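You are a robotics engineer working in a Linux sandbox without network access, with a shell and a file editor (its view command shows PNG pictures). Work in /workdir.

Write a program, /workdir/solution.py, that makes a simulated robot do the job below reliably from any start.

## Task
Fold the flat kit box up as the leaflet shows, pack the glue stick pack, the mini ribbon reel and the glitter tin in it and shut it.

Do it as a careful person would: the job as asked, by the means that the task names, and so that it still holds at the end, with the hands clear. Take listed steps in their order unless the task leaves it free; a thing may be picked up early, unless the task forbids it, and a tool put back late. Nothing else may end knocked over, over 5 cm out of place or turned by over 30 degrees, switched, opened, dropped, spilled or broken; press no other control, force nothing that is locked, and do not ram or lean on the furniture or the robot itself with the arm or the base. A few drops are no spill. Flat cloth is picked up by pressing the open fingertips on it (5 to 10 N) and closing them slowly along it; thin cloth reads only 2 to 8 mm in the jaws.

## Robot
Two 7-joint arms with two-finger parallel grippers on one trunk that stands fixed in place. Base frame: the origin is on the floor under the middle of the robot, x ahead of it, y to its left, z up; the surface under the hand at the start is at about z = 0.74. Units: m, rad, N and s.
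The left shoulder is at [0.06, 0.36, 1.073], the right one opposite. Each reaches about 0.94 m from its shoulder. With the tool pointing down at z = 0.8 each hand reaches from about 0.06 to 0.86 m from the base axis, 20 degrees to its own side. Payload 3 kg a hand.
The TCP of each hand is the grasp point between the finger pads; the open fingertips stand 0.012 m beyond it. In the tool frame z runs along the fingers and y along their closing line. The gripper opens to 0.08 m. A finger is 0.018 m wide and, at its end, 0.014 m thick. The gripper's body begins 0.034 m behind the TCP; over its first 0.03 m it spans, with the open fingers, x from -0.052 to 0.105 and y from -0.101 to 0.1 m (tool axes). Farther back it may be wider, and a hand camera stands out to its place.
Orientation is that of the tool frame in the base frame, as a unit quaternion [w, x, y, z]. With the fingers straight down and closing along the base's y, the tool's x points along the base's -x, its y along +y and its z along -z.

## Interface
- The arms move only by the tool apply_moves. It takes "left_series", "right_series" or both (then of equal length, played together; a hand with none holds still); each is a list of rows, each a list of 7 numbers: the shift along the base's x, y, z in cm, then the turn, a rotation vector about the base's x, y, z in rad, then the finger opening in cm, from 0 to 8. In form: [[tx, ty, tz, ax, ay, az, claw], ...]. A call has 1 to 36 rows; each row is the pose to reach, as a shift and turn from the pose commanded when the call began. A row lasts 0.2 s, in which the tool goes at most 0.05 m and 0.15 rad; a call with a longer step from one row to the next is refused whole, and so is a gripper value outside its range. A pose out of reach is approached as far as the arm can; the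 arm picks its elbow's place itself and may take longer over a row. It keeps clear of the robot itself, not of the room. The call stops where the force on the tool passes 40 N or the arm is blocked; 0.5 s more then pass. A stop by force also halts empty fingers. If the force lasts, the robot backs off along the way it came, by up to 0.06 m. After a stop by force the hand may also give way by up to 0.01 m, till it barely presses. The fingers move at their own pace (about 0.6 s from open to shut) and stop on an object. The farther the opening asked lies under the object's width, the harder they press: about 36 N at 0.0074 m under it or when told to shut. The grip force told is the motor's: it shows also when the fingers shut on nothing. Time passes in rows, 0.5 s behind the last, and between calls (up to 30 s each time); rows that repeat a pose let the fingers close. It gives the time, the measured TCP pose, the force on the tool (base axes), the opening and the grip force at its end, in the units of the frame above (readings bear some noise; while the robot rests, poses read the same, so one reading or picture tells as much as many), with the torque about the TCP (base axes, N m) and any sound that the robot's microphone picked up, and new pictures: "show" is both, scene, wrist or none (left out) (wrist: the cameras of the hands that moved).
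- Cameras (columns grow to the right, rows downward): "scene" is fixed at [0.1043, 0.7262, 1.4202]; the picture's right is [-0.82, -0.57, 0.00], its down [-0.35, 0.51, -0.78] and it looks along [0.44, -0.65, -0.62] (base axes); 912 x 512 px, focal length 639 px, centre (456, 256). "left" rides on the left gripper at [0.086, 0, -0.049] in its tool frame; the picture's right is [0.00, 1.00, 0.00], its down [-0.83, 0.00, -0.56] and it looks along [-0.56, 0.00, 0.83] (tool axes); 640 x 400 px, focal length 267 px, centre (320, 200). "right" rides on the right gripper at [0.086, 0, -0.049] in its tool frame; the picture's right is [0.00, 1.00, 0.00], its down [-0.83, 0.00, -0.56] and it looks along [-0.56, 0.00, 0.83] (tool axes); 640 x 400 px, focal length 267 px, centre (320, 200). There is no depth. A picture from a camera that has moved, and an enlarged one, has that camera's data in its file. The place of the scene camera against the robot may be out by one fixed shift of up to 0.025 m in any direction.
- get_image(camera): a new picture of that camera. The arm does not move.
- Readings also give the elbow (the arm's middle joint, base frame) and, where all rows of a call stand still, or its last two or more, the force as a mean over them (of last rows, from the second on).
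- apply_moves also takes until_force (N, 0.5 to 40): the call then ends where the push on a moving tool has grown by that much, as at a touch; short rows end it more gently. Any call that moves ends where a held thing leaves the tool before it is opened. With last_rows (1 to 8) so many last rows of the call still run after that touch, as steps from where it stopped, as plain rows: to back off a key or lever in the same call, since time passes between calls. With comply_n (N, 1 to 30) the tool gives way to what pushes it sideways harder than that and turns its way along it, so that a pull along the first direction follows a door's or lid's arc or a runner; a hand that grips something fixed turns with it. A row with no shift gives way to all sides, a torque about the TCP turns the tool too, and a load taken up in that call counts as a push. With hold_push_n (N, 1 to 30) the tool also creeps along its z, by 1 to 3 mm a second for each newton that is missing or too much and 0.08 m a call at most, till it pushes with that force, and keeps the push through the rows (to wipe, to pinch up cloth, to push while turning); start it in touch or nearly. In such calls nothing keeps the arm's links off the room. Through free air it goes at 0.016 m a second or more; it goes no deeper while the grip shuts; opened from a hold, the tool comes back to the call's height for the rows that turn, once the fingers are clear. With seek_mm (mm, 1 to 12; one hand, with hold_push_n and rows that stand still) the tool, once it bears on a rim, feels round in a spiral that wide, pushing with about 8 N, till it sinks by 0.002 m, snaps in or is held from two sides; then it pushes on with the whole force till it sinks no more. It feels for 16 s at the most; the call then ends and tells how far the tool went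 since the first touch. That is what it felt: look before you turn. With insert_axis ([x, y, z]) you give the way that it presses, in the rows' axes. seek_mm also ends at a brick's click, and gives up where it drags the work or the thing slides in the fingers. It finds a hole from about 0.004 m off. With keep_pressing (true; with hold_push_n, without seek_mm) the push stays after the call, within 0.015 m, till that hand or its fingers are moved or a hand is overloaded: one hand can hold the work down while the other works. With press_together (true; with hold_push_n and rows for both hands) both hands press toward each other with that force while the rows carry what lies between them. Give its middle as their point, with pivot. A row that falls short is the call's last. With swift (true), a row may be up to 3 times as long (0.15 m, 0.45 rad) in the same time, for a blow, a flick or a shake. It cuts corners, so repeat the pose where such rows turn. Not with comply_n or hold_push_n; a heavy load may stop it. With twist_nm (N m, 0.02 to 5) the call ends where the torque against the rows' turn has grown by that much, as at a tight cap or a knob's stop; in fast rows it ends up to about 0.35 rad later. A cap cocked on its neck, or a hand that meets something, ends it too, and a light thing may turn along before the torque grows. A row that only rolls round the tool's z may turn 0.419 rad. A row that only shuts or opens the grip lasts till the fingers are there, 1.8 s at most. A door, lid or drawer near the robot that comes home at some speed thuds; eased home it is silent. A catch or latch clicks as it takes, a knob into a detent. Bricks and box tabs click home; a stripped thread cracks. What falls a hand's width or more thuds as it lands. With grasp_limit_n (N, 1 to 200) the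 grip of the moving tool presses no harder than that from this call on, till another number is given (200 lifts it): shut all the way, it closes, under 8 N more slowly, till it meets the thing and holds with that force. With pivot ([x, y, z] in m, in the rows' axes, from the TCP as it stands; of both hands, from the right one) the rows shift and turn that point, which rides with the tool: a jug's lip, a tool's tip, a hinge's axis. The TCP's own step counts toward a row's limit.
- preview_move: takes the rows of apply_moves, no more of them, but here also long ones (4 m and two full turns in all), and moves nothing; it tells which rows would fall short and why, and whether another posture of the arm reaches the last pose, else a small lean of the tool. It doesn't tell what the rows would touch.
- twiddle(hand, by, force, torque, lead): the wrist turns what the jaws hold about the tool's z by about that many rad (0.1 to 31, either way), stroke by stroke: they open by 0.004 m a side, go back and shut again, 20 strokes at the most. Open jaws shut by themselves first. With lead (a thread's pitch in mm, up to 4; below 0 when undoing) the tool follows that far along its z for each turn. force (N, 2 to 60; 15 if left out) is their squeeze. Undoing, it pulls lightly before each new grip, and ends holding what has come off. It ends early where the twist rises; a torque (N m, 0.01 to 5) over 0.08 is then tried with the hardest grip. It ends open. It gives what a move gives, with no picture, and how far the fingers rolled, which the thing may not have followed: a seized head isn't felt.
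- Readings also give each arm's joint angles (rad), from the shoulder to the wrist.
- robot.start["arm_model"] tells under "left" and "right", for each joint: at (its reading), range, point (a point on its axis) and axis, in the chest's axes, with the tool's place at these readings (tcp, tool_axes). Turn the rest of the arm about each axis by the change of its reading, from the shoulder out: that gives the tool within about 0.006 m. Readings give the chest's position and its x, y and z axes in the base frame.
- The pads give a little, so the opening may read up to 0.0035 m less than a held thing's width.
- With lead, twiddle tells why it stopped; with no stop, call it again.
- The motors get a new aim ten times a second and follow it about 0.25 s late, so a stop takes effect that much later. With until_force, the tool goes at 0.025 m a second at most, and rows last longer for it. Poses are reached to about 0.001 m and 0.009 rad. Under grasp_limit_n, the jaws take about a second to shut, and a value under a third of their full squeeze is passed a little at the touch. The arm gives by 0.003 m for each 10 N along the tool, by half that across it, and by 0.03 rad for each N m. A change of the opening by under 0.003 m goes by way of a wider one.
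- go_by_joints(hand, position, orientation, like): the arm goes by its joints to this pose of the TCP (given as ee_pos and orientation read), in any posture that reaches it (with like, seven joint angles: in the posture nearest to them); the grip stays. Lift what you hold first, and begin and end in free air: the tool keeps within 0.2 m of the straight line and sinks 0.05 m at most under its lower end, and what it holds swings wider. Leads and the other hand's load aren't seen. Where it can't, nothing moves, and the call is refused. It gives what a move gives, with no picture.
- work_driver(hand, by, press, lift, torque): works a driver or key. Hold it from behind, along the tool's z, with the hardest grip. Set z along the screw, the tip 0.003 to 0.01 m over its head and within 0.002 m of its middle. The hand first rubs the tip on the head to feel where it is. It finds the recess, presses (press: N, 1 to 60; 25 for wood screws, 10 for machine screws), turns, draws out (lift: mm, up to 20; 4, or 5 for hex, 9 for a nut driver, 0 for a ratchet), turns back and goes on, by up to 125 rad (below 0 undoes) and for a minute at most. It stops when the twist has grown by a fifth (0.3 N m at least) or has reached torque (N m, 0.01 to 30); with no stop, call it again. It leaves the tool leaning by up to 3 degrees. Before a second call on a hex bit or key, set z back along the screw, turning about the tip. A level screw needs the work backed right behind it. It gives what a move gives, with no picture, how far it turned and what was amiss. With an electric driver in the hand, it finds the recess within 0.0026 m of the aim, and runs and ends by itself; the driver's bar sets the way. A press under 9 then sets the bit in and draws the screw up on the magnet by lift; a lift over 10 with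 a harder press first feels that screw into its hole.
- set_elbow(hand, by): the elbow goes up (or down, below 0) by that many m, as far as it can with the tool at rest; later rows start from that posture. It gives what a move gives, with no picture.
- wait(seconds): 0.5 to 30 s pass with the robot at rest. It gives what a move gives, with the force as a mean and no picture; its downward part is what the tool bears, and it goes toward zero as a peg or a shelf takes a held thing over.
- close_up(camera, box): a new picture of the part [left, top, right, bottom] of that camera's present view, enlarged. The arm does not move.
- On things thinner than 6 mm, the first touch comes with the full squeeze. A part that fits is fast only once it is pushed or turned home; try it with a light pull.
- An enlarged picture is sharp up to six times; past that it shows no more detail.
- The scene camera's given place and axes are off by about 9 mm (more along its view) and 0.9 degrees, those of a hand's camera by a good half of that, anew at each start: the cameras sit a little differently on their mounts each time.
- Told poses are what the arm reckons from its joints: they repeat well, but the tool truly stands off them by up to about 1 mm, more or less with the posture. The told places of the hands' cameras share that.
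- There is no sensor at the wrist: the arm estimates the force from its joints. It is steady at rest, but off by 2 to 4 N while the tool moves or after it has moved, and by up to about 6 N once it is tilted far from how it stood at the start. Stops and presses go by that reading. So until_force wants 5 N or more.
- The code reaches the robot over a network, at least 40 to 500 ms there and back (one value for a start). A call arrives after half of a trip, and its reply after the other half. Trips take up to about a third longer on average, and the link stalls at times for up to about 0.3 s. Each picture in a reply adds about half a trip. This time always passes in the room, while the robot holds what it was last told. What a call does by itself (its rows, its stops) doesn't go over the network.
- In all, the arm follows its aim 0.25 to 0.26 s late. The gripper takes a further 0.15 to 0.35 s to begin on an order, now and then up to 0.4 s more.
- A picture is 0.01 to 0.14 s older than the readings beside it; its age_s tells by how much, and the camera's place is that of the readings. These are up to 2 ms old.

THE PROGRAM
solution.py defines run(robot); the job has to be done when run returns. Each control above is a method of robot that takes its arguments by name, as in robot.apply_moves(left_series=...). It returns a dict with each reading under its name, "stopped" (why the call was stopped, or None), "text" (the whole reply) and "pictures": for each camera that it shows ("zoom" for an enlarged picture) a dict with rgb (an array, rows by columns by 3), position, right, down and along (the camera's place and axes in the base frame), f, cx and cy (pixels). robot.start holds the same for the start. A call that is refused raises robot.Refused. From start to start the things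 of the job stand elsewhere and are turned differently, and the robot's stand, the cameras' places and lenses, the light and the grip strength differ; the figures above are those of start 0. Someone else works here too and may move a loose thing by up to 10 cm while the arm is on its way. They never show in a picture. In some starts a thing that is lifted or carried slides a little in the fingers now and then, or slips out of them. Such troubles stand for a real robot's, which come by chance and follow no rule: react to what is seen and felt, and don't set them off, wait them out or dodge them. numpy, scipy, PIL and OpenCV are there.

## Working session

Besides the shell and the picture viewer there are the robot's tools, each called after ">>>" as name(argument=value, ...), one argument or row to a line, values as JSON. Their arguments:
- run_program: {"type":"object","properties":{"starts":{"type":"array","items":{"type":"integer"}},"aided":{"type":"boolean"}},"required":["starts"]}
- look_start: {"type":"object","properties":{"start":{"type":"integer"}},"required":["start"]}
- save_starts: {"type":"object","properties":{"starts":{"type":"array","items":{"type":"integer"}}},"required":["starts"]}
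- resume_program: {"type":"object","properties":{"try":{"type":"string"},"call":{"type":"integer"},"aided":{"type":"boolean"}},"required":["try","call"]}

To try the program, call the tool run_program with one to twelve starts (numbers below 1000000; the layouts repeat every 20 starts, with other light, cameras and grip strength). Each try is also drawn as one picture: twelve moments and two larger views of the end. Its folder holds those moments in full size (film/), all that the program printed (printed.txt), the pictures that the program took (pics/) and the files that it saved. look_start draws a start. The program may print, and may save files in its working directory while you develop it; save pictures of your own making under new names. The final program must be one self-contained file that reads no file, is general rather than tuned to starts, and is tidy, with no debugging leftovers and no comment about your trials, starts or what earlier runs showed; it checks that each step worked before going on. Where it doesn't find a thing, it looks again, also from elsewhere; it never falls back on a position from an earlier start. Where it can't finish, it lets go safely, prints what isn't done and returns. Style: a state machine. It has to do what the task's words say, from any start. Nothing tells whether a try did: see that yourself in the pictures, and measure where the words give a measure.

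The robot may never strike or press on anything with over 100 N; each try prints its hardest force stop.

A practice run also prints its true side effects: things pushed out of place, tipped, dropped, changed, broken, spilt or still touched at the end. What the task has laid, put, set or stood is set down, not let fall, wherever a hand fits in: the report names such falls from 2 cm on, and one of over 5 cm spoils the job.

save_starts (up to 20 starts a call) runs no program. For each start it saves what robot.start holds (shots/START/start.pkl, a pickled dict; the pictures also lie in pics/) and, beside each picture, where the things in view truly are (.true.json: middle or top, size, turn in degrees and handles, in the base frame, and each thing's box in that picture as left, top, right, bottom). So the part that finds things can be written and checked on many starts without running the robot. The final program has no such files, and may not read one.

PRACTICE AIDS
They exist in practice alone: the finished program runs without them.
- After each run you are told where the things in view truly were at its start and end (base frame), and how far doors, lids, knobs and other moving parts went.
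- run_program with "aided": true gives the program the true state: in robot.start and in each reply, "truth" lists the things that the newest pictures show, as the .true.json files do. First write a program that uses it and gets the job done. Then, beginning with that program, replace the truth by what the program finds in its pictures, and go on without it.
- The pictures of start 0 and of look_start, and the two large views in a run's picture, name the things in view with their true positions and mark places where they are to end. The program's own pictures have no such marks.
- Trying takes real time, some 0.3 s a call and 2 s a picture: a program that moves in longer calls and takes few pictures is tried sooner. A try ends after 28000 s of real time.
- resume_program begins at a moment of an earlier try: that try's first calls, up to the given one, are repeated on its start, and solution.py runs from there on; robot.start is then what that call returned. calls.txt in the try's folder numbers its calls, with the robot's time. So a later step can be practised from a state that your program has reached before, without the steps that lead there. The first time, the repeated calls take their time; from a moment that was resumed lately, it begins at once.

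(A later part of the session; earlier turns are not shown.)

>>> run_program(
  starts=[100,103,104,106,108,109,112,116,101,107,113,115],
  aided=false,
)

```text
start 100: the program ran to its end; ended at 714 s after 374 calls; force stops 0; side effects: none; picture: runs/096_start100/film.png
truly, at the start (base frame, m): flat kit box middle [0.576, 0.163, 0.741], turned -14.0 degrees; glue stick pack middle [0.434, -0.227, 0.752], turned -50.0 degrees; flat kit box inside top [0.576, 0.165, 0.743], turned -14.0 degrees; mini ribbon reel middle [0.544, -0.123, 0.753], turned -39.0 degrees; glitter tin middle [0.51, -0.203, 0.753], turned -64.0 degrees; flat kit box back wall middle [0.601, 0.264, 0.741], turned to -0.0 degrees (shut 90.0, open 0.0); flat kit box right back ear middle [0.706, 0.237, 0.741], turned to 0.0 degrees (shut 90.0, open 0.0); flat kit box right side middle [0.682, 0.137, 0.741], turned to 0.0 degrees (shut 90.0, open 0.0); flat kit box lid middle [0.625, 0.36, 0.741], turned to 0.0 degrees (shut 90.0, open 0.0); flat kit box right lid wing middle [0.722, 0.339, 0.741], turned to 0.0 degrees (shut 90.0, open 0.0); order tray middle [0.495, -0.183, 0.746], turned -54.0 degrees; flat kit box left back ear middle [0.495, 0.29, 0.741], turned to 0.0 degrees (shut 90.0, open 0.0); flat kit box left side middle [0.47, 0.189, 0.741], turned to 0.0 degrees (shut 90.0, open 0.0); box leaflet middle [0.874, 0.09, 0.873], turned -77.0 degrees; flat kit box left lid wing middle [0.529, 0.387, 0.741], turned to 0.0 degrees (shut 90.0, open 0.0); flat kit box front wall middle [0.55, 0.062, 0.741], turned to -0.0 degrees (shut 90.0, open 0.0)
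truly, at the end (base frame, m): flat kit box middle [0.449, 0.248, 0.741], turned 0.0 degrees; flat kit box inside top [0.449, 0.25, 0.743], turned 0.0 degrees; flat kit box wall top middle [0.449, 0.17, 0.787], turned to 88.3 degrees (shut 90.0, open 0.0); flat kit box front wall middle [0.449, 0.167, 0.764], turned to 89.4 degrees (shut 90.0, open 0.0); flat kit box lid flap middle [0.449, 0.178, 0.768], turned to 85.2 degrees (shut 90.0, open 0.0); flat kit box inner wall middle [0.449, 0.173, 0.765], turned to 92.2 degrees (shut 90.0, open 0.0); flat kit box right front ear middle [0.508, 0.17, 0.764], turned to 89.6 degrees (shut 90.0, open 0.0); flat kit box left front ear middle [0.391, 0.17, 0.764], turned to 89.6 degrees (shut 90.0, open 0.0); flat kit box lid middle [0.449, 0.256, 0.786], turned to 92.9 degrees (shut 90.0, open 0.0); flat kit box right lid wing middle [0.532, 0.253, 0.769], turned to 88.2 degrees (shut 90.0, open 0.0); flat kit box left lid wing middle [0.367, 0.253, 0.769], turned to 88.3 degrees (shut 90.0, open 0.0); flat kit box right side middle [0.536, 0.248, 0.764], turned to 89.2 degrees (shut 90.0, open 0.0); flat kit box left side middle [0.363, 0.249, 0.764], turned to 89.2 degrees (shut 90.0, open 0.0); flat kit box back wall middle [0.45, 0.331, 0.764], turned to 87.2 degrees (shut 90.0, open 0.0); flat kit box right back ear middle [0.511, 0.327, 0.764], turned to 89.4 degrees (shut 90.0, open 0.0); flat kit box left back ear middle [0.388, 0.327, 0.764], turned to 89.3 degrees (shut 90.0, open 0.0)
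truly, parts that move: flat kit box back wall turns from 90 (shut) to 0 (open) degrees: -0 at the start, -1.6 to 90.6 on the way, 87.2 at the end; flat kit box right back ear turns from 90 (shut) to 0 (open) degrees: 0 at the start, -15.9 to 168.6 on the way, 89.4 at the end; flat kit box right side turns from 90 (shut) to 0 (open) degrees: 0 at the start, 0 to 142.5 on the way, 89.2 at the end; flat kit box lid turns from 90 (shut) to 0 (open) degrees: 0 at the start, -1.2 to 92.9 on the way, 92.9 at the end; flat kit box right lid wing turns from 90 (shut) to 0 (open) degrees: 0 at the start, 0 to 172 on the way, 88.2 at the end; flat kit box left back ear turns from 90 (shut) to 0 (open) degrees: 0 at the start, -20.9 to 165.4 on the way, 89.3 at the end; flat kit box left side turns from 90 (shut) to 0 (open) degrees: 0 at the start, 0 to 144.4 on the way, 89.2 at the end; flat kit box left lid wing turns from 90 (shut) to 0 (open) degrees: 0 at the start, 0 to 172 on the way, 88.3 at the end
The box is folded, packed and shut.

start 103: the program ran to its end; ended at 792 s after 375 calls; force stops 0; side effects: none; picture: runs/096_start103/film.png
truly, at the start (base frame, m): flat kit box middle [0.448, 0.187, 0.741], turned 24.0 degrees; glue stick pack middle [0.555, -0.166, 0.752], turned 68.0 degrees; flat kit box inside top [0.448, 0.188, 0.743], turned 24.0 degrees; mini ribbon reel middle [0.412, -0.117, 0.753], turned 79.0 degrees; glitter tin middle [0.499, -0.11, 0.753], turned 54.0 degrees; flat kit box right back ear middle [0.506, 0.326, 0.741], turned to 0.0 degrees (shut 90.0, open 0.0); purple t-shirt middle [0.782, -0.155, 0.776], its own corners (two of the hem, then the upper outer ends) [[0.782, -0.075, 0.742], [0.793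, -0.147, 0.742], [0.69, -0.202, 0.741], [0.865, -0.1, 0.741]], the middle of its top edge [0.769, -0.237, 0.745], 19% lying open; flat kit box right side middle [0.548, 0.231, 0.741], turned to 0.0 degrees (shut 90.0, open 0.0); box leaflet middle [0.786, 0.303, 0.873], turned -74.0 degrees; flat kit box right lid wing middle [0.456, 0.415, 0.741], turned to 0.0 degrees (shut 90.0, open 0.0); flat kit box back wall middle [0.406, 0.282, 0.741], turned to -0.0 degrees (shut 90.0, open 0.0); flat kit box right front ear middle [0.591, 0.133, 0.741], turned to -0.0 degrees (shut 90.0, open 0.0); order tray middle [0.488, -0.133, 0.746], turned 64.0 degrees; flat kit box lid middle [0.366, 0.373, 0.741], turned to 0.0 degrees (shut 90.0, open 0.0); flat kit box front wall middle [0.491, 0.091, 0.741], turned to -0.0 degrees (shut 90.0, open 0.0); flat kit box wall top middle [0.501, 0.068, 0.741], turned to -0.0 degrees (shut 90.0, open 0.0)
truly, at the end (base frame, m): flat kit box middle [0.445, 0.254, 0.741], turned 0.0 degrees; flat kit box inside top [0.445, 0.256, 0.743], turned 0.0 degrees; flat kit box wall top middle [0.445, 0.176, 0.787], turned to 87.2 degrees (shut 90.0, open 0.0); flat kit box front wall middle [0.445, 0.172, 0.764], turned to 89.4 degrees (shut 90.0, open 0.0); flat kit box lid flap middle [0.445, 0.183, 0.768], turned to 85.2 degrees (shut 90.0, open 0.0); flat kit box inner wall middle [0.445, 0.179, 0.765], turned to 93.4 degrees (shut 90.0, open 0.0); flat kit box left front ear middle [0.387, 0.175, 0.764], turned to 89.6 degrees (shut 90.0, open 0.0); flat kit box right front ear middle [0.504, 0.176, 0.764], turned to 89.6 degrees (shut 90.0, open 0.0); flat kit box lid middle [0.445, 0.261, 0.786], turned to 92.8 degrees (shut 90.0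, open 0.0); flat kit box left lid wing middle [0.363, 0.258, 0.769], turned to 89.4 degrees (shut 90.0, open 0.0); flat kit box right lid wing middle [0.527, 0.259, 0.769], turned to 90.3 degrees (shut 90.0, open 0.0); flat kit box left side middle [0.358, 0.254, 0.764], turned to 89.1 degrees (shut 90.0, open 0.0); flat kit box right side middle [0.532, 0.255, 0.764], turned to 89.1 degrees (shut 90.0, open 0.0); flat kit box back wall middle [0.444, 0.337, 0.764], turned to 87.2 degrees (shut 90.0, open 0.0); flat kit box left back ear middle [0.383, 0.332, 0.764], turned to 89.4 degrees (shut 90.0, open 0.0); flat kit box right back ear middle [0.506, 0.333, 0.764], turned to 89.4 degrees (shut 90.0, open 0.0)
truly, parts that move: flat kit box right back ear turns from 90 (shut) to 0 (open) degrees: 0 at the start, -17.1 to 166.5 on the way, 89.4 at the end; flat kit box right side turns from 90 (shut) to 0 (open) degrees: 0 at the start, 0 to 142.9 on the way, 89.1 at the end; flat kit box right lid wing turns from 90 (shut) to 0 (open) degrees: 0 at the start, 0 to 172 on the way, 90.3 at the end; flat kit box back wall turns from 90 (shut) to 0 (open) degrees: -0 at the start, -1.6 to 90.6 on the way, 87.2 at the end; flat kit box right front ear turns from 90 (shut) to 0 (open) degrees: -0 at the start, -17.1 to 164.9 on the way, 89.6 at the end; flat kit box lid turns from 90 (shut) to 0 (open) degrees: 0 at the start, -1.5 to 92.9 on the way, 92.8 at the end; flat kit box front wall turns from 90 (shut) to 0 (open) degrees: -0 at the start, -0.1 to 90.7 on the way, 89.4 at the end; flat kit box wall top turns from 90 (shut) to 0 (open) degrees: -0 at the start, -0 to 87.2 on the way, 87.2 at the end
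The box is folded, packed and shut.

start 104: the program ran to its end; ended at 815 s after 410 calls; force stops 0; side effects: none; picture: runs/096_start104/film.png
truly, at the start (base frame, m): flat kit box middle [0.465, 0.021, 0.741], turned 2.0 degrees; glue stick pack middle [0.405, -0.395, 0.752], turned -7.0 degrees; flat kit box inside top [0.465, 0.023, 0.743], turned 2.0 degrees; mini ribbon reel middle [0.413, -0.244, 0.753], turned 4.0 degrees; glitter tin middle [0.443, -0.326, 0.753], turned -21.0 degrees; flat kit box back wall middle [0.462, 0.125, 0.741], turned to -0.0 degrees (shut 90.0, open 0.0); order tray middle [0.419, -0.321, 0.746], turned -11.0 degrees; flat kit box right back ear middle [0.571, 0.128, 0.741], turned to 0.0 degrees (shut 90.0, open 0.0); flat kit box right side middle [0.574, 0.025, 0.741], turned to 0.0 degrees (shut 90.0, open 0.0); flat kit box left back ear middle [0.353, 0.121, 0.741], turned to 0.0 degrees (shut 90.0, open 0.0); flat kit box left side middle [0.356, 0.017, 0.741], turned to 0.0 degrees (shut 90.0, open 0.0); flat kit box lid middle [0.459, 0.224, 0.741], turned to 0.0 degrees (shut 90.0, open 0.0); box leaflet middle [0.721, -0.016, 0.873], turned -103.0 degrees; flat kit box front wall middle [0.469, -0.083, 0.741], turned to -0.0 degrees (shut 90.0, open 0.0); flat kit box right lid wing middle [0.558, 0.23, 0.741], turned to 0.0 degrees (shut 90.0, open 0.0); flat kit box left lid wing middle [0.359, 0.224, 0.741], turned to 0.0 degrees (shut 90.0, open 0.0)
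truly, at the end (base frame, m): flat kit box middle [0.446, 0.258, 0.741], turned 0.0 degrees; flat kit box inside top [0.446, 0.26, 0.743], turned 0.0 degrees; flat kit box wall top middle [0.446, 0.179, 0.787], turned to 87.6 degrees (shut 90.0, open 0.0); flat kit box front wall middle [0.446, 0.176, 0.764], turned to 89.4 degrees (shut 90.0, open 0.0); flat kit box lid flap middle [0.446, 0.187, 0.768], turned to 85.2 degrees (shut 90.0, open 0.0); flat kit box inner wall middle [0.446, 0.183, 0.765], turned to 92.9 degrees (shut 90.0, open 0.0); flat kit box right front ear middle [0.504, 0.18, 0.764], turned to 89.6 degrees (shut 90.0, open 0.0); flat kit box left front ear middle [0.388, 0.179, 0.764], turned to 89.6 degrees (shut 90.0, open 0.0); flat kit box lid middle [0.446, 0.265, 0.786], turned to 92.8 degrees (shut 90.0, open 0.0); flat kit box right lid wing middle [0.528, 0.262, 0.769], turned to 88.8 degrees (shut 90.0, open 0.0); flat kit box left lid wing middle [0.364, 0.262, 0.769], turned to 88.4 degrees (shut 90.0, open 0.0); flat kit box right side middle [0.533, 0.258, 0.764], turned to 89.1 degrees (shut 90.0, open 0.0); flat kit box left side middle [0.359, 0.258, 0.764], turned to 89.1 degrees (shut 90.0, open 0.0); flat kit box back wall middle [0.446, 0.341, 0.764], turned to 87.2 degrees (shut 90.0, open 0.0); flat kit box right back ear middle [0.507, 0.336, 0.764], turned to 89.5 degrees (shut 90.0, open 0.0); flat kit box left back ear middle [0.384, 0.336, 0.764], turned to 89.4 degrees (shut 90.0, open 0.0)
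truly, parts that move: flat kit box back wall turns from 90 (shut) to 0 (open) degrees: -0 at the start, -1.6 to 90.6 on the way, 87.2 at the end; flat kit box right back ear turns from 90 (shut) to 0 (open) degrees: 0 at the start, -17.6 to 166.2 on the way, 89.5 at the end; flat kit box right side turns from 90 (shut) to 0 (open) degrees: 0 at the start, 0 to 143.1 on the way, 89.1 at the end; flat kit box left back ear turns from 90 (shut) to 0 (open) degrees: 0 at the start, -25.5 to 167.5 on the way, 89.4 at the end; flat kit box left side turns from 90 (shut) to 0 (open) degrees: 0 at the start, 0 to 146.2 on the way, 89.1 at the end; flat kit box lid turns from 90 (shut) to 0 (open) degrees: 0 at the start, -1 to 92.9 on the way, 92.8 at the end; flat kit box front wall turns from 90 (shut) to 0 (open) degrees: -0 at the start, -0.1 to 90.7 on the way, 89.4 at the end; flat kit box right lid wing turns from 90 (shut) to 0 (open) degrees: 0 at the start, 0 to 172 on the way, 88.8 at the end
The box is folded, packed and shut.

start 106: the program ran to its end; ended at 898 s after 415 calls; force stops 0; side effects: none; picture: runs/096_start106/film.png
truly, at the start (base frame, m): flat kit box middle [0.409, 0.144, 0.741], turned -22.0 degrees; glue stick pack middle [0.528, -0.144, 0.752], turned -172.0 degrees; flat kit box inside top [0.409, 0.146, 0.743], turned -22.0 degrees; mini ribbon reel middle [0.558, -0.292, 0.753], turned -161.0 degrees; glitter tin middle [0.508, -0.22, 0.753], turned 174.0 degrees; order tray middle [0.533, -0.219, 0.746], turned -176.0 degrees; box leaflet middle [0.797, 0.138, 0.873], turned -84.0 degrees; flat kit box right back ear middle [0.549, 0.199, 0.741], turned to 0.0 degrees (shut 90.0, open 0.0); flat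 kit box right lid wing middle [0.578, 0.298, 0.741], turned to 0.0 degrees (shut 90.0, open 0.0); flat kit box right side middle [0.51, 0.103, 0.741], turned to 0.0 degrees (shut 90.0, open 0.0); purple t-shirt middle [0.782, -0.255, 0.776], its own corners (two of the hem, then the upper outer ends) [[0.783, -0.175, 0.742], [0.793, -0.247, 0.742], [0.69, -0.302, 0.741], [0.865, -0.2, 0.741]], the middle of its top edge [0.769, -0.337, 0.745], 19% lying open; flat kit box back wall middle [0.448, 0.241, 0.741], turned to -0.0 degrees (shut 90.0, open 0.0); flat kit box lid middle [0.485, 0.333, 0.741], turned to 0.0 degrees (shut 90.0, open 0.0); flat kit box right front ear middle [0.469, 0.004, 0.741], turned to -0.0 degrees (shut 90.0, open 0.0); flat kit box lid flap middle [0.521, 0.42, 0.741], turned to 0.0 degrees (shut 90.0, open 0.0); flat kit box left back ear middle [0.347, 0.281, 0.741], turned to 0.0 degrees (shut 90.0, open 0.0)
truly, at the end (base frame, m): flat kit box middle [0.446, 0.256, 0.741], turned 0.0 degrees; flat kit box inside top [0.446, 0.258, 0.743], turned 0.0 degrees; flat kit box wall top middle [0.446, 0.178, 0.787], turned to 87.9 degrees (shut 90.0, open 0.0); flat kit box front wall middle [0.446, 0.175, 0.764], turned to 89.4 degrees (shut 90.0, open 0.0); flat kit box lid flap middle [0.446, 0.186, 0.768], turned to 85.2 degrees (shut 90.0, open 0.0); flat kit box inner wall middle [0.446, 0.181, 0.765], turned to 92.6 degrees (shut 90.0, open 0.0); flat kit box left front ear middle [0.387, 0.178, 0.764], turned to 89.6 degrees (shut 90.0, open 0.0); flat kit box right front ear middle [0.504, 0.178, 0.764], turned to 89.6 degrees (shut 90.0, open 0.0); flat kit box lid middle [0.446, 0.263, 0.786], turned to 92.9 degrees (shut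 90.0, open 0.0); flat kit box left lid wing middle [0.363, 0.261, 0.769], turned to 88.7 degrees (shut 90.0, open 0.0); flat kit box right lid wing middle [0.528, 0.26, 0.769], turned to 89.2 degrees (shut 90.0, open 0.0); flat kit box left side middle [0.359, 0.256, 0.764], turned to 89.1 degrees (shut 90.0, open 0.0); flat kit box right side middle [0.533, 0.256, 0.764], turned to 89.1 degrees (shut 90.0, open 0.0); flat kit box back wall middle [0.446, 0.339, 0.764], turned to 87.2 degrees (shut 90.0, open 0.0); flat kit box left back ear middle [0.384, 0.335, 0.764], turned to 89.4 degrees (shut 90.0, open 0.0); flat kit box right back ear middle [0.507, 0.335, 0.764], turned to 89.4 degrees (shut 90.0, open 0.0)
truly, parts that move: flat kit box right back ear turns from 90 (shut) to 0 (open) degrees: 0 at the start, -15.7 to 168.4 on the way, 89.4 at the end; flat kit box right lid wing turns from 90 (shut) to 0 (open) degrees: 0 at the start, 0 to 172 on the way, 89.2 at the end; flat kit box right side turns from 90 (shut) to 0 (open) degrees: 0 at the start, 0 to 142.5 on the way, 89.1 at the end; flat kit box back wall turns from 90 (shut) to 0 (open) degrees: -0 at the start, -1.7 to 90.6 on the way, 87.2 at the end; flat kit box lid turns from 90 (shut) to 0 (open) degrees: 0 at the start, -0.5 to 92.9 on the way, 92.9 at the end; flat kit box right front ear turns from 90 (shut) to 0 (open) degrees: -0 at the start, -15.7 to 165 on the way, 89.6 at the end; flat kit box lid flap turns from 90 (shut) to 0 (open) degrees: 0 at the start, 0 to 103.8 on the way, 85.2 at the end; flat kit box left back ear turns from 90 (shut) to 0 (open) degrees: 0 at the start, -17.1 to 166.2 on the way, 89.4 at the end
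The box is folded, packed and shut.

start 108: the program ran to its end; ended at 787 s after 375 calls; force stops 0; side effects: none; picture: runs/096_start108/film.png
truly, at the start (base frame, m): flat kit box middle [0.389, 0.14, 0.741], turned -34.0 degrees; glue stick pack middle [0.549, -0.263, 0.752], turned 130.0 degrees; flat kit box inside top [0.39, 0.141, 0.743], turned -34.0 degrees; mini ribbon reel middle [0.439, -0.368, 0.753], turned 141.0 degrees; glitter tin middle [0.474, -0.287, 0.753], turned 116.0 degrees; flat kit box right side middle [0.48, 0.079, 0.741], turned to 0.0 degrees (shut 90.0, open 0.0); flat kit box right back ear middle [0.538, 0.165, 0.741], turned to 0.0 degrees (shut 90.0, open 0.0); flat kit box back wall middle [0.448, 0.226, 0.741], turned to -0.0 degrees (shut 90.0, open 0.0); flat kit box right front ear middle [0.42, -0.009, 0.741], turned to -0.0 degrees (shut 90.0, open 0.0); order tray middle [0.488, -0.307, 0.746], turned 126.0 degrees; flat kit box right lid wing middle [0.587, 0.255, 0.741], turned to 0.0 degrees (shut 90.0, open 0.0); box leaflet middle [0.787, 0.055, 0.873], turned -101.0 degrees; flat kit box front wall middle [0.331, 0.054, 0.741], turned to -0.0 degrees (shut 90.0, open 0.0); flat kit box lid middle [0.503, 0.308, 0.741], turned to 0.0 degrees (shut 90.0, open 0.0); flat kit box wall top middle [0.316, 0.032, 0.741], turned to -0.0 degrees (shut 90.0, open 0.0); flat kit box inner wall middle [0.302, 0.011, 0.741], turned to -0.0 degrees (shut 90.0, open 0.0)
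truly, at the end (base frame, m): flat kit box middle [0.446, 0.255, 0.741], turned 0.0 degrees; flat kit box inside top [0.446, 0.257, 0.743], turned 0.0 degrees; flat kit box wall top middle [0.446, 0.177, 0.787], turned to 87.0 degrees (shut 90.0, open 0.0); flat kit box front wall middle [0.446, 0.174, 0.764], turned to 89.4 degrees (shut 90.0, open 0.0); flat kit box lid flap middle [0.446, 0.185, 0.768], turned to 85.3 degrees (shut 90.0, open 0.0); flat kit box inner wall middle [0.446, 0.18, 0.765], turned to 93.5 degrees (shut 90.0, open 0.0); flat kit box right front ear middle [0.504, 0.177, 0.764], turned to 89.6 degrees (shut 90.0, open 0.0); flat kit box left front ear middle [0.388, 0.177, 0.764], turned to 89.6 degrees (shut 90.0, open 0.0); flat kit box lid middle [0.446, 0.263, 0.786], turned to 92.8 degrees (shut 90.0, open 0.0); flat kit box right lid wing middle [0.528, 0.26, 0.769], turned to 88.9 degrees (shut 90.0, open 0.0); flat kit box left lid wing middle [0.363, 0.259, 0.769], turned to 87.5 degrees (shut 90.0, open 0.0); flat kit box right side middle [0.533, 0.256, 0.764], turned to 89.1 degrees (shut 90.0, open 0.0); flat kit box left side middle [0.359, 0.255, 0.764], turned to 89.1 degrees (shut 90.0, open 0.0); flat kit box back wall middle [0.445, 0.338, 0.764], turned to 87.2 degrees (shut 90.0, open 0.0); flat kit box right back ear middle [0.507, 0.334, 0.764], turned to 89.5 degrees (shut 90.0, open 0.0); flat kit box left back ear middle [0.384, 0.334, 0.764], turned to 89.5 degrees (shut 90.0, open 0.0)
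truly, parts that move: flat kit box right side turns from 90 (shut) to 0 (open) degrees: 0 at the start, 0 to 143.2 on the way, 89.1 at the end; flat kit box right back ear turns from 90 (shut) to 0 (open) degrees: 0 at the start, -17.6 to 168.2 on the way, 89.5 at the end; flat kit box back wall turns from 90 (shut) to 0 (open) degrees: -0 at the start, -1.6 to 90.6 on the way, 87.2 at the end; flat kit box right front ear turns from 90 (shut) to 0 (open) degrees: -0 at the start, -17.7 to 165.1 on the way, 89.6 at the end; flat kit box right lid wing turns from 90 (shut) to 0 (open) degrees: 0 at the start, 0 to 171.7 on the way, 88.9 at the end; flat kit box front wall turns from 90 (shut) to 0 (open) degrees: -0 at the start, -0 to 90.7 on the way, 89.4 at the end; flat kit box lid turns from 90 (shut) to 0 (open) degrees: 0 at the start, -2.3 to 92.8 on the way, 92.8 at the end; flat kit box wall top turns from 90 (shut) to 0 (open) degrees: -0 at the start, -0 to 87 on the way, 87 at the end
The box is folded, packed and shut.

start 109: the program ran to its end; ended at 819 s after 385 calls; force stops 1, the hardest at 40 N; side effects: none; picture: runs/096_start109/film.png
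truly, at the start (base frame, m): flat kit box middle [0.578, 0.288, 0.741], turned 3.0 degrees; glue stick pack middle [0.552, -0.142, 0.752], turned -19.0 degrees; flat kit box inside top [0.578, 0.29, 0.743], turned 3.0 degrees; mini ribbon reel middle [0.593, 0.004, 0.753], turned -8.0 degrees; glitter tin middle [0.605, -0.082, 0.753], turned -33.0 degrees; flat kit box left side middle [0.469, 0.282, 0.741], turned to 0.0 degrees (shut 90.0, open 0.0); flat kit box left front ear middle [0.475, 0.176, 0.741], turned to -0.0 degrees (shut 90.0, open 0.0); flat kit box front wall middle [0.583, 0.184, 0.741], turned to -0.0 degrees (shut 90.0, open 0.0); flat kit box left back ear middle [0.464, 0.386, 0.741], turned to 0.0 degrees (shut 90.0, open 0.0); flat kit box wall top middle [0.585, 0.158, 0.741], turned to -0.0 degrees (shut 90.0, open 0.0); flat kit box inner wall middle [0.586, 0.133, 0.741], turned to -0.0 degrees (shut 90.0, open 0.0); flat kit box back wall middle [0.573, 0.392, 0.741], turned to -0.0 degrees (shut 90.0, open 0.0); order tray middle [0.582, -0.073, 0.746], turned -23.0 degrees; flat kit box right side middle [0.687, 0.294, 0.741], turned to 0.0 degrees (shut 90.0, open 0.0); flat kit box right front ear middle [0.692, 0.187, 0.741], turned to -0.0 degrees (shut 90.0, open 0.0); purple t-shirt middle [0.882, -0.155, 0.776], its own corners (two of the hem, then the upper outer ends) [[0.882, -0.075, 0.742], [0.893, -0.147, 0.742], [0.79, -0.202, 0.741], [0.965, -0.1, 0.741]], the middle of its top edge [0.869, -0.237, 0.745], 19% lying open
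truly, at the end (base frame, m): flat kit box middle [0.452, 0.25, 0.741], turned 0.0 degrees; flat kit box inside top [0.452, 0.252, 0.743], turned 0.0 degrees; flat kit box wall top middle [0.452, 0.172, 0.787], turned to 87.5 degrees (shut 90.0, open 0.0); flat kit box front wall middle [0.452, 0.169, 0.764], turned to 89.4 degrees (shut 90.0, open 0.0); flat kit box lid flap middle [0.452, 0.18, 0.768], turned to 85.2 degrees (shut 90.0, open 0.0); flat kit box inner wall middle [0.452, 0.175, 0.765], turned to 93.0 degrees (shut 90.0, open 0.0); flat kit box left front ear middle [0.394, 0.172, 0.764], turned to 89.6 degrees (shut 90.0, open 0.0); flat kit box right front ear middle [0.511, 0.172, 0.764], turned to 89.6 degrees (shut 90.0, open 0.0); flat kit box lid middle [0.452, 0.258, 0.786], turned to 92.8 degrees (shut 90.0, open 0.0); flat kit box left lid wing middle [0.37, 0.255, 0.769], turned to 88.3 degrees (shut 90.0, open 0.0); flat kit box right lid wing middle [0.534, 0.255, 0.769], turned to 89.1 degrees (shut 90.0, open 0.0); flat kit box left side middle [0.365, 0.25, 0.764], turned to 89.1 degrees (shut 90.0, open 0.0); flat kit box right side middle [0.539, 0.251, 0.764], turned to 89.1 degrees (shut 90.0, open 0.0); order tray middle [0.582, -0.073, 0.746], turned -23.0 degrees; flat kit box back wall middle [0.452, 0.333, 0.764], turned to 87.2 degrees (shut 90.0, open 0.0); flat kit box left back ear middle [0.39, 0.329, 0.764], turned to 89.4 degrees (shut 90.0, open 0.0)
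truly, parts that move: flat kit box left side turns from 90 (shut) to 0 (open) degrees: 0 at the start, 0 to 143.4 on the way, 89.1 at the end; flat kit box left front ear turns from 90 (shut) to 0 (open) degrees: -0 at the start, -18.2 to 165.9 on the way, 89.6 at the end; flat kit box front wall turns from 90 (shut) to 0 (open) degrees: -0 at the start, -0 to 90.7 on the way, 89.4 at the end; flat kit box left back ear turns from 90 (shut) to 0 (open) degrees: 0 at the start, -18.2 to 166.2 on the way, 89.4 at the end; flat kit box wall top turns from 90 (shut) to 0 (open) degrees: -0 at the start, -0 to 88.1 on the way, 87.5 at the end; flat kit box inner wall turns from 90 (shut) to 0 (open) degrees: -0 at the start, -0 to 114 on the way, 93 at the end; flat kit box back wall turns from 90 (shut) to 0 (open) degrees: -0 at the start, -1.6 to 90.6 on the way, 87.2 at the end; flat kit box right side turns from 90 (shut) to 0 (open) degrees: 0 at the start, 0 to 139.4 on the way, 89.1 at the end
The box is folded, packed and shut.

start 112: the program ran to its end; ended at 767 s after 377 calls; force stops 1, the hardest at 40 N; side effects: none; picture: runs/096_start112/film.png
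truly, at the start (base frame, m): flat kit box middle [0.407, 0.204, 0.741], turned -27.0 degrees; glue stick pack middle [0.375, -0.204, 0.752], turned -88.0 degrees; flat kit box inside top [0.408, 0.205, 0.743], turned -27.0 degrees; mini ribbon reel middle [0.526, -0.188, 0.753], turned -77.0 degrees; glitter tin middle [0.449, -0.231, 0.753], turned -102.0 degrees; box leaflet middle [0.737, 0.092, 0.873], turned -90.0 degrees; flat kit box right side middle [0.504, 0.154, 0.741], turned to 0.0 degrees (shut 90.0, open 0.0); flat kit box right back ear middle [0.551, 0.246, 0.741], turned to 0.0 degrees (shut 90.0, open 0.0); order tray middle [0.45, -0.206, 0.746], turned -92.0 degrees; flat kit box right front ear middle [0.455, 0.059, 0.741], turned to -0.0 degrees (shut 90.0, open 0.0); flat kit box right lid wing middle [0.59, 0.342, 0.741], turned to 0.0 degrees (shut 90.0, open 0.0); purple t-shirt middle [0.782, -0.255, 0.776], its own corners (two of the hem, then the upper outer ends) [[0.782, -0.175, 0.742], [0.793, -0.248, 0.742], [0.69, -0.302, 0.741], [0.865, -0.2, 0.741]], the middle of its top edge [0.769, -0.337, 0.745], 19% lying open; flat kit box back wall middle [0.455, 0.297, 0.741], turned to -0.0 degrees (shut 90.0, open 0.0); flat kit box front wall middle [0.359, 0.111, 0.741], turned to -0.0 degrees (shut 90.0, open 0.0); flat kit box lid middle [0.5, 0.385, 0.741], turned to 0.0 degrees (shut 90.0, open 0.0); flat kit box wall top middle [0.348, 0.088, 0.741], turned to -0.0 degrees (shut 90.0, open 0.0)
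truly, at the end (base frame, m): flat kit box middle [0.446, 0.254, 0.741], turned -1.0 degrees; flat kit box inside top [0.446, 0.256, 0.743], turned -1.0 degrees; flat kit box wall top middle [0.444, 0.175, 0.787], turned to 87.6 degrees (shut 90.0, open 0.0); flat kit box front wall middle [0.444, 0.172, 0.764], turned to 89.4 degrees (shut 90.0, open 0.0); flat kit box lid flap middle [0.444, 0.183, 0.768], turned to 85.2 degrees (shut 90.0, open 0.0); flat kit box inner wall middle [0.444, 0.179, 0.765], turned to 92.9 degrees (shut 90.0, open 0.0); flat kit box left front ear middle [0.386, 0.176, 0.764], turned to 89.6 degrees (shut 90.0, open 0.0); flat kit box right front ear middle [0.503, 0.175, 0.764], turned to 89.6 degrees (shut 90.0, open 0.0); flat kit box lid middle [0.446, 0.261, 0.786], turned to 92.9 degrees (shut 90.0, open 0.0); flat kit box left lid wing middle [0.363, 0.259, 0.769], turned to 88.7 degrees (shut 90.0, open 0.0); flat kit box right lid wing middle [0.528, 0.257, 0.769], turned to 88.8 degrees (shut 90.0, open 0.0); flat kit box left side middle [0.359, 0.255, 0.764], turned to 89.1 degrees (shut 90.0, open 0.0); flat kit box right side middle [0.532, 0.253, 0.764], turned to 89.1 degrees (shut 90.0, open 0.0); flat kit box back wall middle [0.447, 0.337, 0.764], turned to 87.2 degrees (shut 90.0, open 0.0); flat kit box left back ear middle [0.385, 0.333, 0.764], turned to 89.5 degrees (shut 90.0, open 0.0); flat kit box right back ear middle [0.508, 0.331, 0.764], turned to 89.5 degrees (shut 90.0, open 0.0)
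truly, parts that move: flat kit box right side turns from 90 (shut) to 0 (open) degrees: 0 at the start, 0 to 143.2 on the way, 89.1 at the end; flat kit box right back ear turns from 90 (shut) to 0 (open) degrees: 0 at the start, -17.8 to 168.6 on the way, 89.5 at the end; flat kit box right front ear turns from 90 (shut) to 0 (open) degrees: -0 at the start, -17.8 to 165.4 on the way, 89.6 at the end; flat kit box right lid wing turns from 90 (shut) to 0 (open) degrees: 0 at the start, 0 to 172 on the way, 88.8 at the end; flat kit box back wall turns from 90 (shut) to 0 (open) degrees: -0 at the start, -1.7 to 90.6 on the way, 87.2 at the end; flat kit box front wall turns from 90 (shut) to 0 (open) degrees: -0 at the start, -0.2 to 90.7 on the way, 89.4 at the end; flat kit box lid turns from 90 (shut) to 0 (open) degrees: 0 at the start, -0.9 to 92.9 on the way, 92.9 at the end; flat kit box wall top turns from 90 (shut) to 0 (open) degrees: -0 at the start, -0 to 87.6 on the way, 87.6 at the end
The box is folded, packed and shut.

start 116: the program ran to its end; ended at 902 s after 430 calls; force stops 0; side effects: none; picture: runs/096_start116/film.png
truly, at the start (base frame, m): flat kit box middle [0.566, 0.186, 0.741], turned -19.0 degrees; glue stick pack middle [0.634, -0.172, 0.752], turned 111.0 degrees; flat kit box inside top [0.566, 0.188, 0.743], turned -19.0 degrees; mini ribbon reel middle [0.496, -0.235, 0.753], turned 122.0 degrees; glitter tin middle [0.555, -0.17, 0.753], turned 97.0 degrees; flat kit box back wall middle [0.6, 0.285, 0.741], turned to -0.0 degrees (shut 90.0, open 0.0); order tray middle [0.562, -0.194, 0.746], turned 107.0 degrees; flat kit box right side middle [0.669, 0.151, 0.741], turned to 0.0 degrees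 (shut 90.0, open 0.0); flat kit box left side middle [0.462, 0.222, 0.741], turned to 0.0 degrees (shut 90.0, open 0.0); flat kit box front wall middle [0.532, 0.088, 0.741], turned to -0.0 degrees (shut 90.0, open 0.0); flat kit box right back ear middle [0.702, 0.249, 0.741], turned to 0.0 degrees (shut 90.0, open 0.0); flat kit box left back ear middle [0.496, 0.32, 0.741], turned to 0.0 degrees (shut 90.0, open 0.0); flat kit box wall top middle [0.523, 0.063, 0.741], turned to -0.0 degrees (shut 90.0, open 0.0); flat kit box right front ear middle [0.634, 0.05, 0.741], turned to -0.0 degrees (shut 90.0, open 0.0); flat kit box left front ear middle [0.428, 0.121, 0.741], turned to -0.0 degrees (shut 90.0, open 0.0); flat kit box inner wall middle [0.515, 0.039, 0.741], turned to -0.0 degrees (shut 90.0, open 0.0)
truly, at the end (base frame, m): flat kit box middle [0.497, 0.206, 0.741], turned 0.0 degrees; flat kit box inside top [0.497, 0.207, 0.743], turned 0.0 degrees; flat kit box wall top middle [0.498, 0.127, 0.787], turned to 89.2 degrees (shut 90.0, open 0.0); flat kit box front wall middle [0.498, 0.124, 0.764], turned to 89.4 degrees (shut 90.0, open 0.0); flat kit box lid flap middle [0.498, 0.135, 0.768], turned to 85.1 degrees (shut 90.0, open 0.0); flat kit box inner wall middle [0.498, 0.13, 0.764], turned to 91.3 degrees (shut 90.0, open 0.0); flat kit box left front ear middle [0.44, 0.127, 0.764], turned to 89.6 degrees (shut 90.0, open 0.0); flat kit box right front ear middle [0.556, 0.128, 0.764], turned to 89.6 degrees (shut 90.0, open 0.0); flat kit box lid middle [0.497, 0.213, 0.786], turned to 92.9 degrees (shut 90.0, open 0.0); flat kit box left lid wing middle [0.415, 0.209, 0.769], turned to 89.1 degrees (shut 90.0, open 0.0); flat kit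 box right lid wing middle [0.58, 0.21, 0.769], turned to 88.6 degrees (shut 90.0, open 0.0); flat kit box left side middle [0.411, 0.205, 0.764], turned to 89.2 degrees (shut 90.0, open 0.0); flat kit box right side middle [0.584, 0.206, 0.764], turned to 89.2 degrees (shut 90.0, open 0.0); flat kit box back wall middle [0.497, 0.288, 0.764], turned to 87.2 degrees (shut 90.0, open 0.0); flat kit box left back ear middle [0.435, 0.283, 0.764], turned to 89.3 degrees (shut 90.0, open 0.0); flat kit box right back ear middle [0.558, 0.285, 0.764], turned to 89.3 degrees (shut 90.0, open 0.0)
truly, parts that move: flat kit box back wall turns from 90 (shut) to 0 (open) degrees: -0 at the start, -1.6 to 90.6 on the way, 87.2 at the end; flat kit box right side turns from 90 (shut) to 0 (open) degrees: 0 at the start, 0 to 141.5 on the way, 89.2 at the end; flat kit box left side turns from 90 (shut) to 0 (open) degrees: 0 at the start, 0 to 143.5 on the way, 89.2 at the end; flat kit box front wall turns from 90 (shut) to 0 (open) degrees: -0 at the start, -0 to 91.5 on the way, 89.4 at the end; flat kit box right back ear turns from 90 (shut) to 0 (open) degrees: 0 at the start, -13.6 to 169.2 on the way, 89.3 at the end; flat kit box left back ear turns from 90 (shut) to 0 (open) degrees: 0 at the start, -18.4 to 166.2 on the way, 89.3 at the end; flat kit box wall top turns from 90 (shut) to 0 (open) degrees: -0 at the start, -0 to 89.2 on the way, 89.2 at the end; flat kit box right front ear turns from 90 (shut) to 0 (open) degrees: -0 at the start, -13.6 to 166 on the way, 89.6 at the end
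far_side: a move was cut short (stopped in row 17 (left hand): the arm was blocked (arm near the other arm)); trying again.
The box is folded, packed and shut.

start 101: the program ran to its end; ended at 724 s after 382 calls; force stops 1, the hardest at 40 N; side effects: none; picture: runs/096_start101/film.png
truly, at the start (base frame, m): flat kit box middle [0.463, 0.198, 0.741], turned -1.0 degrees; glue stick pack middle [0.617, -0.156, 0.752], turned 163.0 degrees; flat kit box inside top [0.463, 0.2, 0.743], turned -1.0 degrees; mini ribbon reel middle [0.581, -0.303, 0.753], turned 174.0 degrees; glitter tin middle [0.567, -0.217, 0.753], turned 149.0 degrees; order tray middle [0.59, -0.226, 0.746], turned 159.0 degrees; flat kit box right side middle [0.572, 0.197, 0.741], turned to 0.0 degrees (shut 90.0, open 0.0); flat kit box front wall middle [0.461, 0.094, 0.741], turned to -0.0 degrees (shut 90.0, open 0.0); flat kit box back wall middle [0.464, 0.303, 0.741], turned to -0.0 degrees (shut 90.0, open 0.0); flat kit box left side middle [0.353, 0.2, 0.741], turned to 0.0 degrees (shut 90.0, open 0.0); flat kit box wall top middle [0.461, 0.068, 0.741], turned to -0.0 degrees (shut 90.0, open 0.0); flat kit box right front ear middle [0.57, 0.091, 0.741], turned to -0.0 degrees (shut 90.0, open 0.0); flat kit box right back ear middle [0.572, 0.301, 0.741], turned to 0.0 degrees (shut 90.0, open 0.0); flat kit box inner wall middle [0.461, 0.043, 0.741], turned to -0.0 degrees (shut 90.0, open 0.0); flat kit box left front ear middle [0.352, 0.093, 0.741], turned to -0.0 degrees (shut 90.0, open 0.0); flat kit box left back ear middle [0.355, 0.303, 0.741], turned to 0.0 degrees (shut 90.0, open 0.0)
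truly, at the end (base frame, m): flat kit box middle [0.444, 0.257, 0.741], turned 0.0 degrees; flat kit box inside top [0.444, 0.258, 0.743], turned 0.0 degrees; flat kit box wall top middle [0.443, 0.178, 0.787], turned to 88.7 degrees (shut 90.0, open 0.0); flat kit box front wall middle [0.443, 0.175, 0.764], turned to 89.4 degrees (shut 90.0, open 0.0); flat kit box lid flap middle [0.443, 0.186, 0.768], turned to 85.2 degrees (shut 90.0, open 0.0); flat kit box inner wall middle [0.443, 0.182, 0.765], turned to 91.8 degrees (shut 90.0, open 0.0); flat kit box right front ear middle [0.502, 0.178, 0.764], turned to 89.6 degrees (shut 90.0, open 0.0); flat kit box left front ear middle [0.385, 0.179, 0.764], turned to 89.6 degrees (shut 90.0, open 0.0); flat kit box lid middle [0.444, 0.264, 0.786], turned to 92.9 degrees (shut 90.0, open 0.0); flat kit box right lid wing middle [0.526, 0.261, 0.769], turned to 88.3 degrees (shut 90.0, open 0.0); flat kit box left lid wing middle [0.361, 0.261, 0.769], turned to 87.9 degrees (shut 90.0, open 0.0); flat kit box right side middle [0.531, 0.256, 0.764], turned to 89.2 degrees (shut 90.0, open 0.0); flat kit box left side middle [0.357, 0.257, 0.764], turned to 89.2 degrees (shut 90.0, open 0.0); flat kit box back wall middle [0.444, 0.339, 0.764], turned to 87.2 degrees (shut 90.0, open 0.0); flat kit box right back ear middle [0.506, 0.335, 0.764], turned to 89.3 degrees (shut 90.0, open 0.0); flat kit box left back ear middle [0.383, 0.336, 0.764], turned to 89.3 degrees (shut 90.0, open 0.0)
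truly, parts that move: flat kit box right side turns from 90 (shut) to 0 (open) degrees: 0 at the start, 0 to 142.7 on the way, 89.2 at the end; flat kit box front wall turns from 90 (shut) to 0 (open) degrees: -0 at the start, -0.1 to 92.3 on the way, 89.4 at the end; flat kit box back wall turns from 90 (shut) to 0 (open) degrees: -0 at the start, -1.6 to 90.6 on the way, 87.2 at the end; flat kit box left side turns from 90 (shut) to 0 (open) degrees: 0 at the start, 0 to 144.2 on the way, 89.2 at the end; flat kit box wall top turns from 90 (shut) to 0 (open) degrees: -0 at the start, -0 to 88.7 on the way, 88.7 at the end; flat kit box right front ear turns from 90 (shut) to 0 (open) degrees: -0 at the start, -16.7 to 165.4 on the way, 89.6 at the end; flat kit box right back ear turns from 90 (shut) to 0 (open) degrees: 0 at the start, -16.7 to 165.6 on the way, 89.3 at the end; flat kit box inner wall turns from 90 (shut) to 0 (open) degrees: -0 at the start, -0 to 118.6 on the way, 91.8 at the end
far_side: a move was cut short (stopped in row 1 (right hand): the force on the tool passed its limit at 40 N (the readings are from after the stop)); trying again.
The box is folded, packed and shut.

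start 107: the program ran to its end; ended at 711 s after 373 calls; force stops 0; side effects: none; picture: runs/096_start107/film.png
truly, at the start (base frame, m): flat kit box middle [0.587, 0.119, 0.741], turned 1.0 degrees; glue stick pack middle [0.469, -0.152, 0.752], turned -166.0 degrees; flat kit box inside top [0.587, 0.121, 0.743], turned 1.0 degrees; mini ribbon reel middle [0.516, -0.296, 0.753], turned -155.0 degrees; glitter tin middle [0.458, -0.23, 0.753], turned -180.0 degrees; flat kit box back wall middle [0.585, 0.223, 0.741], turned to -0.0 degrees (shut 90.0, open 0.0); flat kit box right back ear middle [0.694, 0.225, 0.741], turned to 0.0 degrees (shut 90.0, open 0.0); flat kit box right side middle [0.696, 0.121, 0.741], turned to 0.0 degrees (shut 90.0, open 0.0); flat kit box left side middle [0.478, 0.117, 0.741], turned to 0.0 degrees (shut 90.0, open 0.0); flat kit box lid middle [0.583, 0.322, 0.741], turned to 0.0 degrees (shut 90.0, open 0.0); flat kit box right lid wing middle [0.682, 0.327, 0.741], turned to 0.0 degrees (shut 90.0, open 0.0); order tray middle [0.482, -0.226, 0.746], turned -170.0 degrees; flat kit box front wall middle [0.589, 0.015, 0.741], turned to -0.0 degrees (shut 90.0, open 0.0); flat kit box left lid wing middle [0.484, 0.323, 0.741], turned to 0.0 degrees (shut 90.0, open 0.0); box leaflet middle [0.867, 0.165, 0.873], turned -76.0 degrees; flat kit box wall top middle [0.59, -0.011, 0.741], turned to -0.0 degrees (shut 90.0, open 0.0)
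truly, at the end (base frame, m): flat kit box middle [0.451, 0.25, 0.741], turned -1.0 degrees; flat kit box inside top [0.451, 0.252, 0.743], turned -1.0 degrees; flat kit box wall top middle [0.45, 0.172, 0.787], turned to 88.6 degrees (shut 90.0, open 0.0); flat kit box front wall middle [0.45, 0.168, 0.764], turned to 89.4 degrees (shut 90.0, open 0.0); flat kit box lid flap middle [0.45, 0.179, 0.768], turned to 85.2 degrees (shut 90.0, open 0.0); flat kit box inner wall middle [0.45, 0.175, 0.765], turned to 91.8 degrees (shut 90.0, open 0.0); flat kit box right front ear middle [0.509, 0.171, 0.764], turned to 89.6 degrees (shut 90.0, open 0.0); flat kit box left front ear middle [0.392, 0.172, 0.764], turned to 89.6 degrees (shut 90.0, open 0.0); flat kit box lid middle [0.451, 0.257, 0.786], turned to 92.9 degrees (shut 90.0, open 0.0); flat kit box right lid wing middle [0.534, 0.253, 0.769], turned to 88.7 degrees (shut 90.0, open 0.0); flat kit box left lid wing middle [0.369, 0.255, 0.769], turned to 88.3 degrees (shut 90.0, open 0.0); flat kit box right side middle [0.538, 0.249, 0.764], turned to 89.2 degrees (shut 90.0, open 0.0); flat kit box left side middle [0.364, 0.251, 0.764], turned to 89.2 degrees (shut 90.0, open 0.0); flat kit box back wall middle [0.452, 0.333, 0.764], turned to 87.2 degrees (shut 90.0, open 0.0); flat kit box right back ear middle [0.513, 0.328, 0.764], turned to 89.3 degrees (shut 90.0, open 0.0); flat kit box left back ear middle [0.391, 0.329, 0.764], turned to 89.3 degrees (shut 90.0, open 0.0)
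truly, parts that move: flat kit box back wall turns from 90 (shut) to 0 (open) degrees: -0 at the start, -1.6 to 90.6 on the way, 87.2 at the end; flat kit box right back ear turns from 90 (shut) to 0 (open) degrees: 0 at the start, -17.9 to 166.7 on the way, 89.3 at the end; flat kit box right side turns from 90 (shut) to 0 (open) degrees: 0 at the start, 0 to 143.3 on the way, 89.2 at the end; flat kit box left side turns from 90 (shut) to 0 (open) degrees: 0 at the start, 0 to 145.5 on the way, 89.2 at the end; flat kit box lid turns from 90 (shut) to 0 (open) degrees: 0 at the start, -0.8 to 92.9 on the way, 92.9 at the end; flat kit box right lid wing turns from 90 (shut) to 0 (open) degrees: 0 at the start, 0 to 172 on the way, 88.7 at the end; flat kit box front wall turns from 90 (shut) to 0 (open) degrees: -0 at the start, -0.2 to 90.7 on the way, 89.4 at the end; flat kit box left lid wing turns from 90 (shut) to 0 (open) degrees: 0 at the start, 0 to 171.7 on the way, 88.3 at the end
The box is folded, packed and shut.

start 113: the program ran to its end; ended at 718 s after 385 calls; force stops 0; side effects: none; picture: runs/096_start113/film.png
truly, at the start (base frame, m): flat kit box middle [0.499, 0.187, 0.741], turned -36.0 degrees; glue stick pack middle [0.663, -0.064, 0.752], turned -178.0 degrees; flat kit box inside top [0.5, 0.188, 0.743], turned -36.0 degrees; mini ribbon reel middle [0.678, -0.214, 0.753], turned -167.0 degrees; glitter tin middle [0.635, -0.138, 0.753], turned 168.0 degrees; flat kit box back wall middle [0.56, 0.271, 0.741], turned to -0.0 degrees (shut 90.0, open 0.0); flat kit box right back ear middle [0.648, 0.207, 0.741], turned to 0.0 degrees (shut 90.0, open 0.0); flat kit box right side middle [0.588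, 0.123, 0.741], turned to 0.0 degrees (shut 90.0, open 0.0); flat kit box lid middle [0.618, 0.352, 0.741], turned to 0.0 degrees (shut 90.0, open 0.0); flat kit box left back ear middle [0.471, 0.334, 0.741], turned to 0.0 degrees (shut 90.0, open 0.0); flat kit box right lid wing middle [0.7, 0.296, 0.741], turned to 0.0 degrees (shut 90.0, open 0.0); flat kit box left side middle [0.41, 0.25, 0.741], turned to 0.0 degrees (shut 90.0, open 0.0); flat kit box left lid wing middle [0.539, 0.412, 0.741], turned to 0.0 degrees (shut 90.0, open 0.0); flat kit box front wall middle [0.438, 0.102, 0.741], turned to -0.0 degrees (shut 90.0, open 0.0); flat kit box right front ear middle [0.526, 0.036, 0.741], turned to -0.0 degrees (shut 90.0, open 0.0); flat kit box wall top middle [0.423, 0.081, 0.741], turned to -0.0 degrees (shut 90.0, open 0.0)
truly, at the end (base frame, m): flat kit box middle [0.451, 0.257, 0.741], turned -1.0 degrees; flat kit box inside top [0.451, 0.258, 0.743], turned -1.0 degrees; flat kit box wall top middle [0.45, 0.178, 0.787], turned to 89.2 degrees (shut 90.0, open 0.0); flat kit box front wall middle [0.45, 0.175, 0.764], turned to 89.4 degrees (shut 90.0, open 0.0); flat kit box lid flap middle [0.45, 0.186, 0.768], turned to 85.1 degrees (shut 90.0, open 0.0); flat kit box inner wall middle [0.45, 0.181, 0.764], turned to 91.3 degrees (shut 90.0, open 0.0); flat kit box left front ear middle [0.392, 0.179, 0.764], turned to 89.6 degrees (shut 90.0, open 0.0); flat kit box right front ear middle [0.509, 0.178, 0.764], turned to 89.6 degrees (shut 90.0, open 0.0); flat kit box lid middle [0.451, 0.264, 0.786], turned to 92.9 degrees (shut 90.0, open 0.0); flat kit box left lid wing middle [0.369, 0.262, 0.769], turned to 88.2 degrees (shut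 90.0, open 0.0); flat kit box right lid wing middle [0.534, 0.26, 0.769], turned to 88.2 degrees (shut 90.0, open 0.0); flat kit box left side middle [0.364, 0.258, 0.764], turned to 89.2 degrees (shut 90.0, open 0.0); flat kit box right side middle [0.538, 0.256, 0.764], turned to 89.2 degrees (shut 90.0, open 0.0); flat kit box back wall middle [0.452, 0.339, 0.764], turned to 87.2 degrees (shut 90.0, open 0.0); flat kit box left back ear middle [0.391, 0.336, 0.764], turned to 89.3 degrees (shut 90.0, open 0.0); flat kit box right back ear middle [0.513, 0.335, 0.764], turned to 89.3 degrees (shut 90.0, open 0.0)
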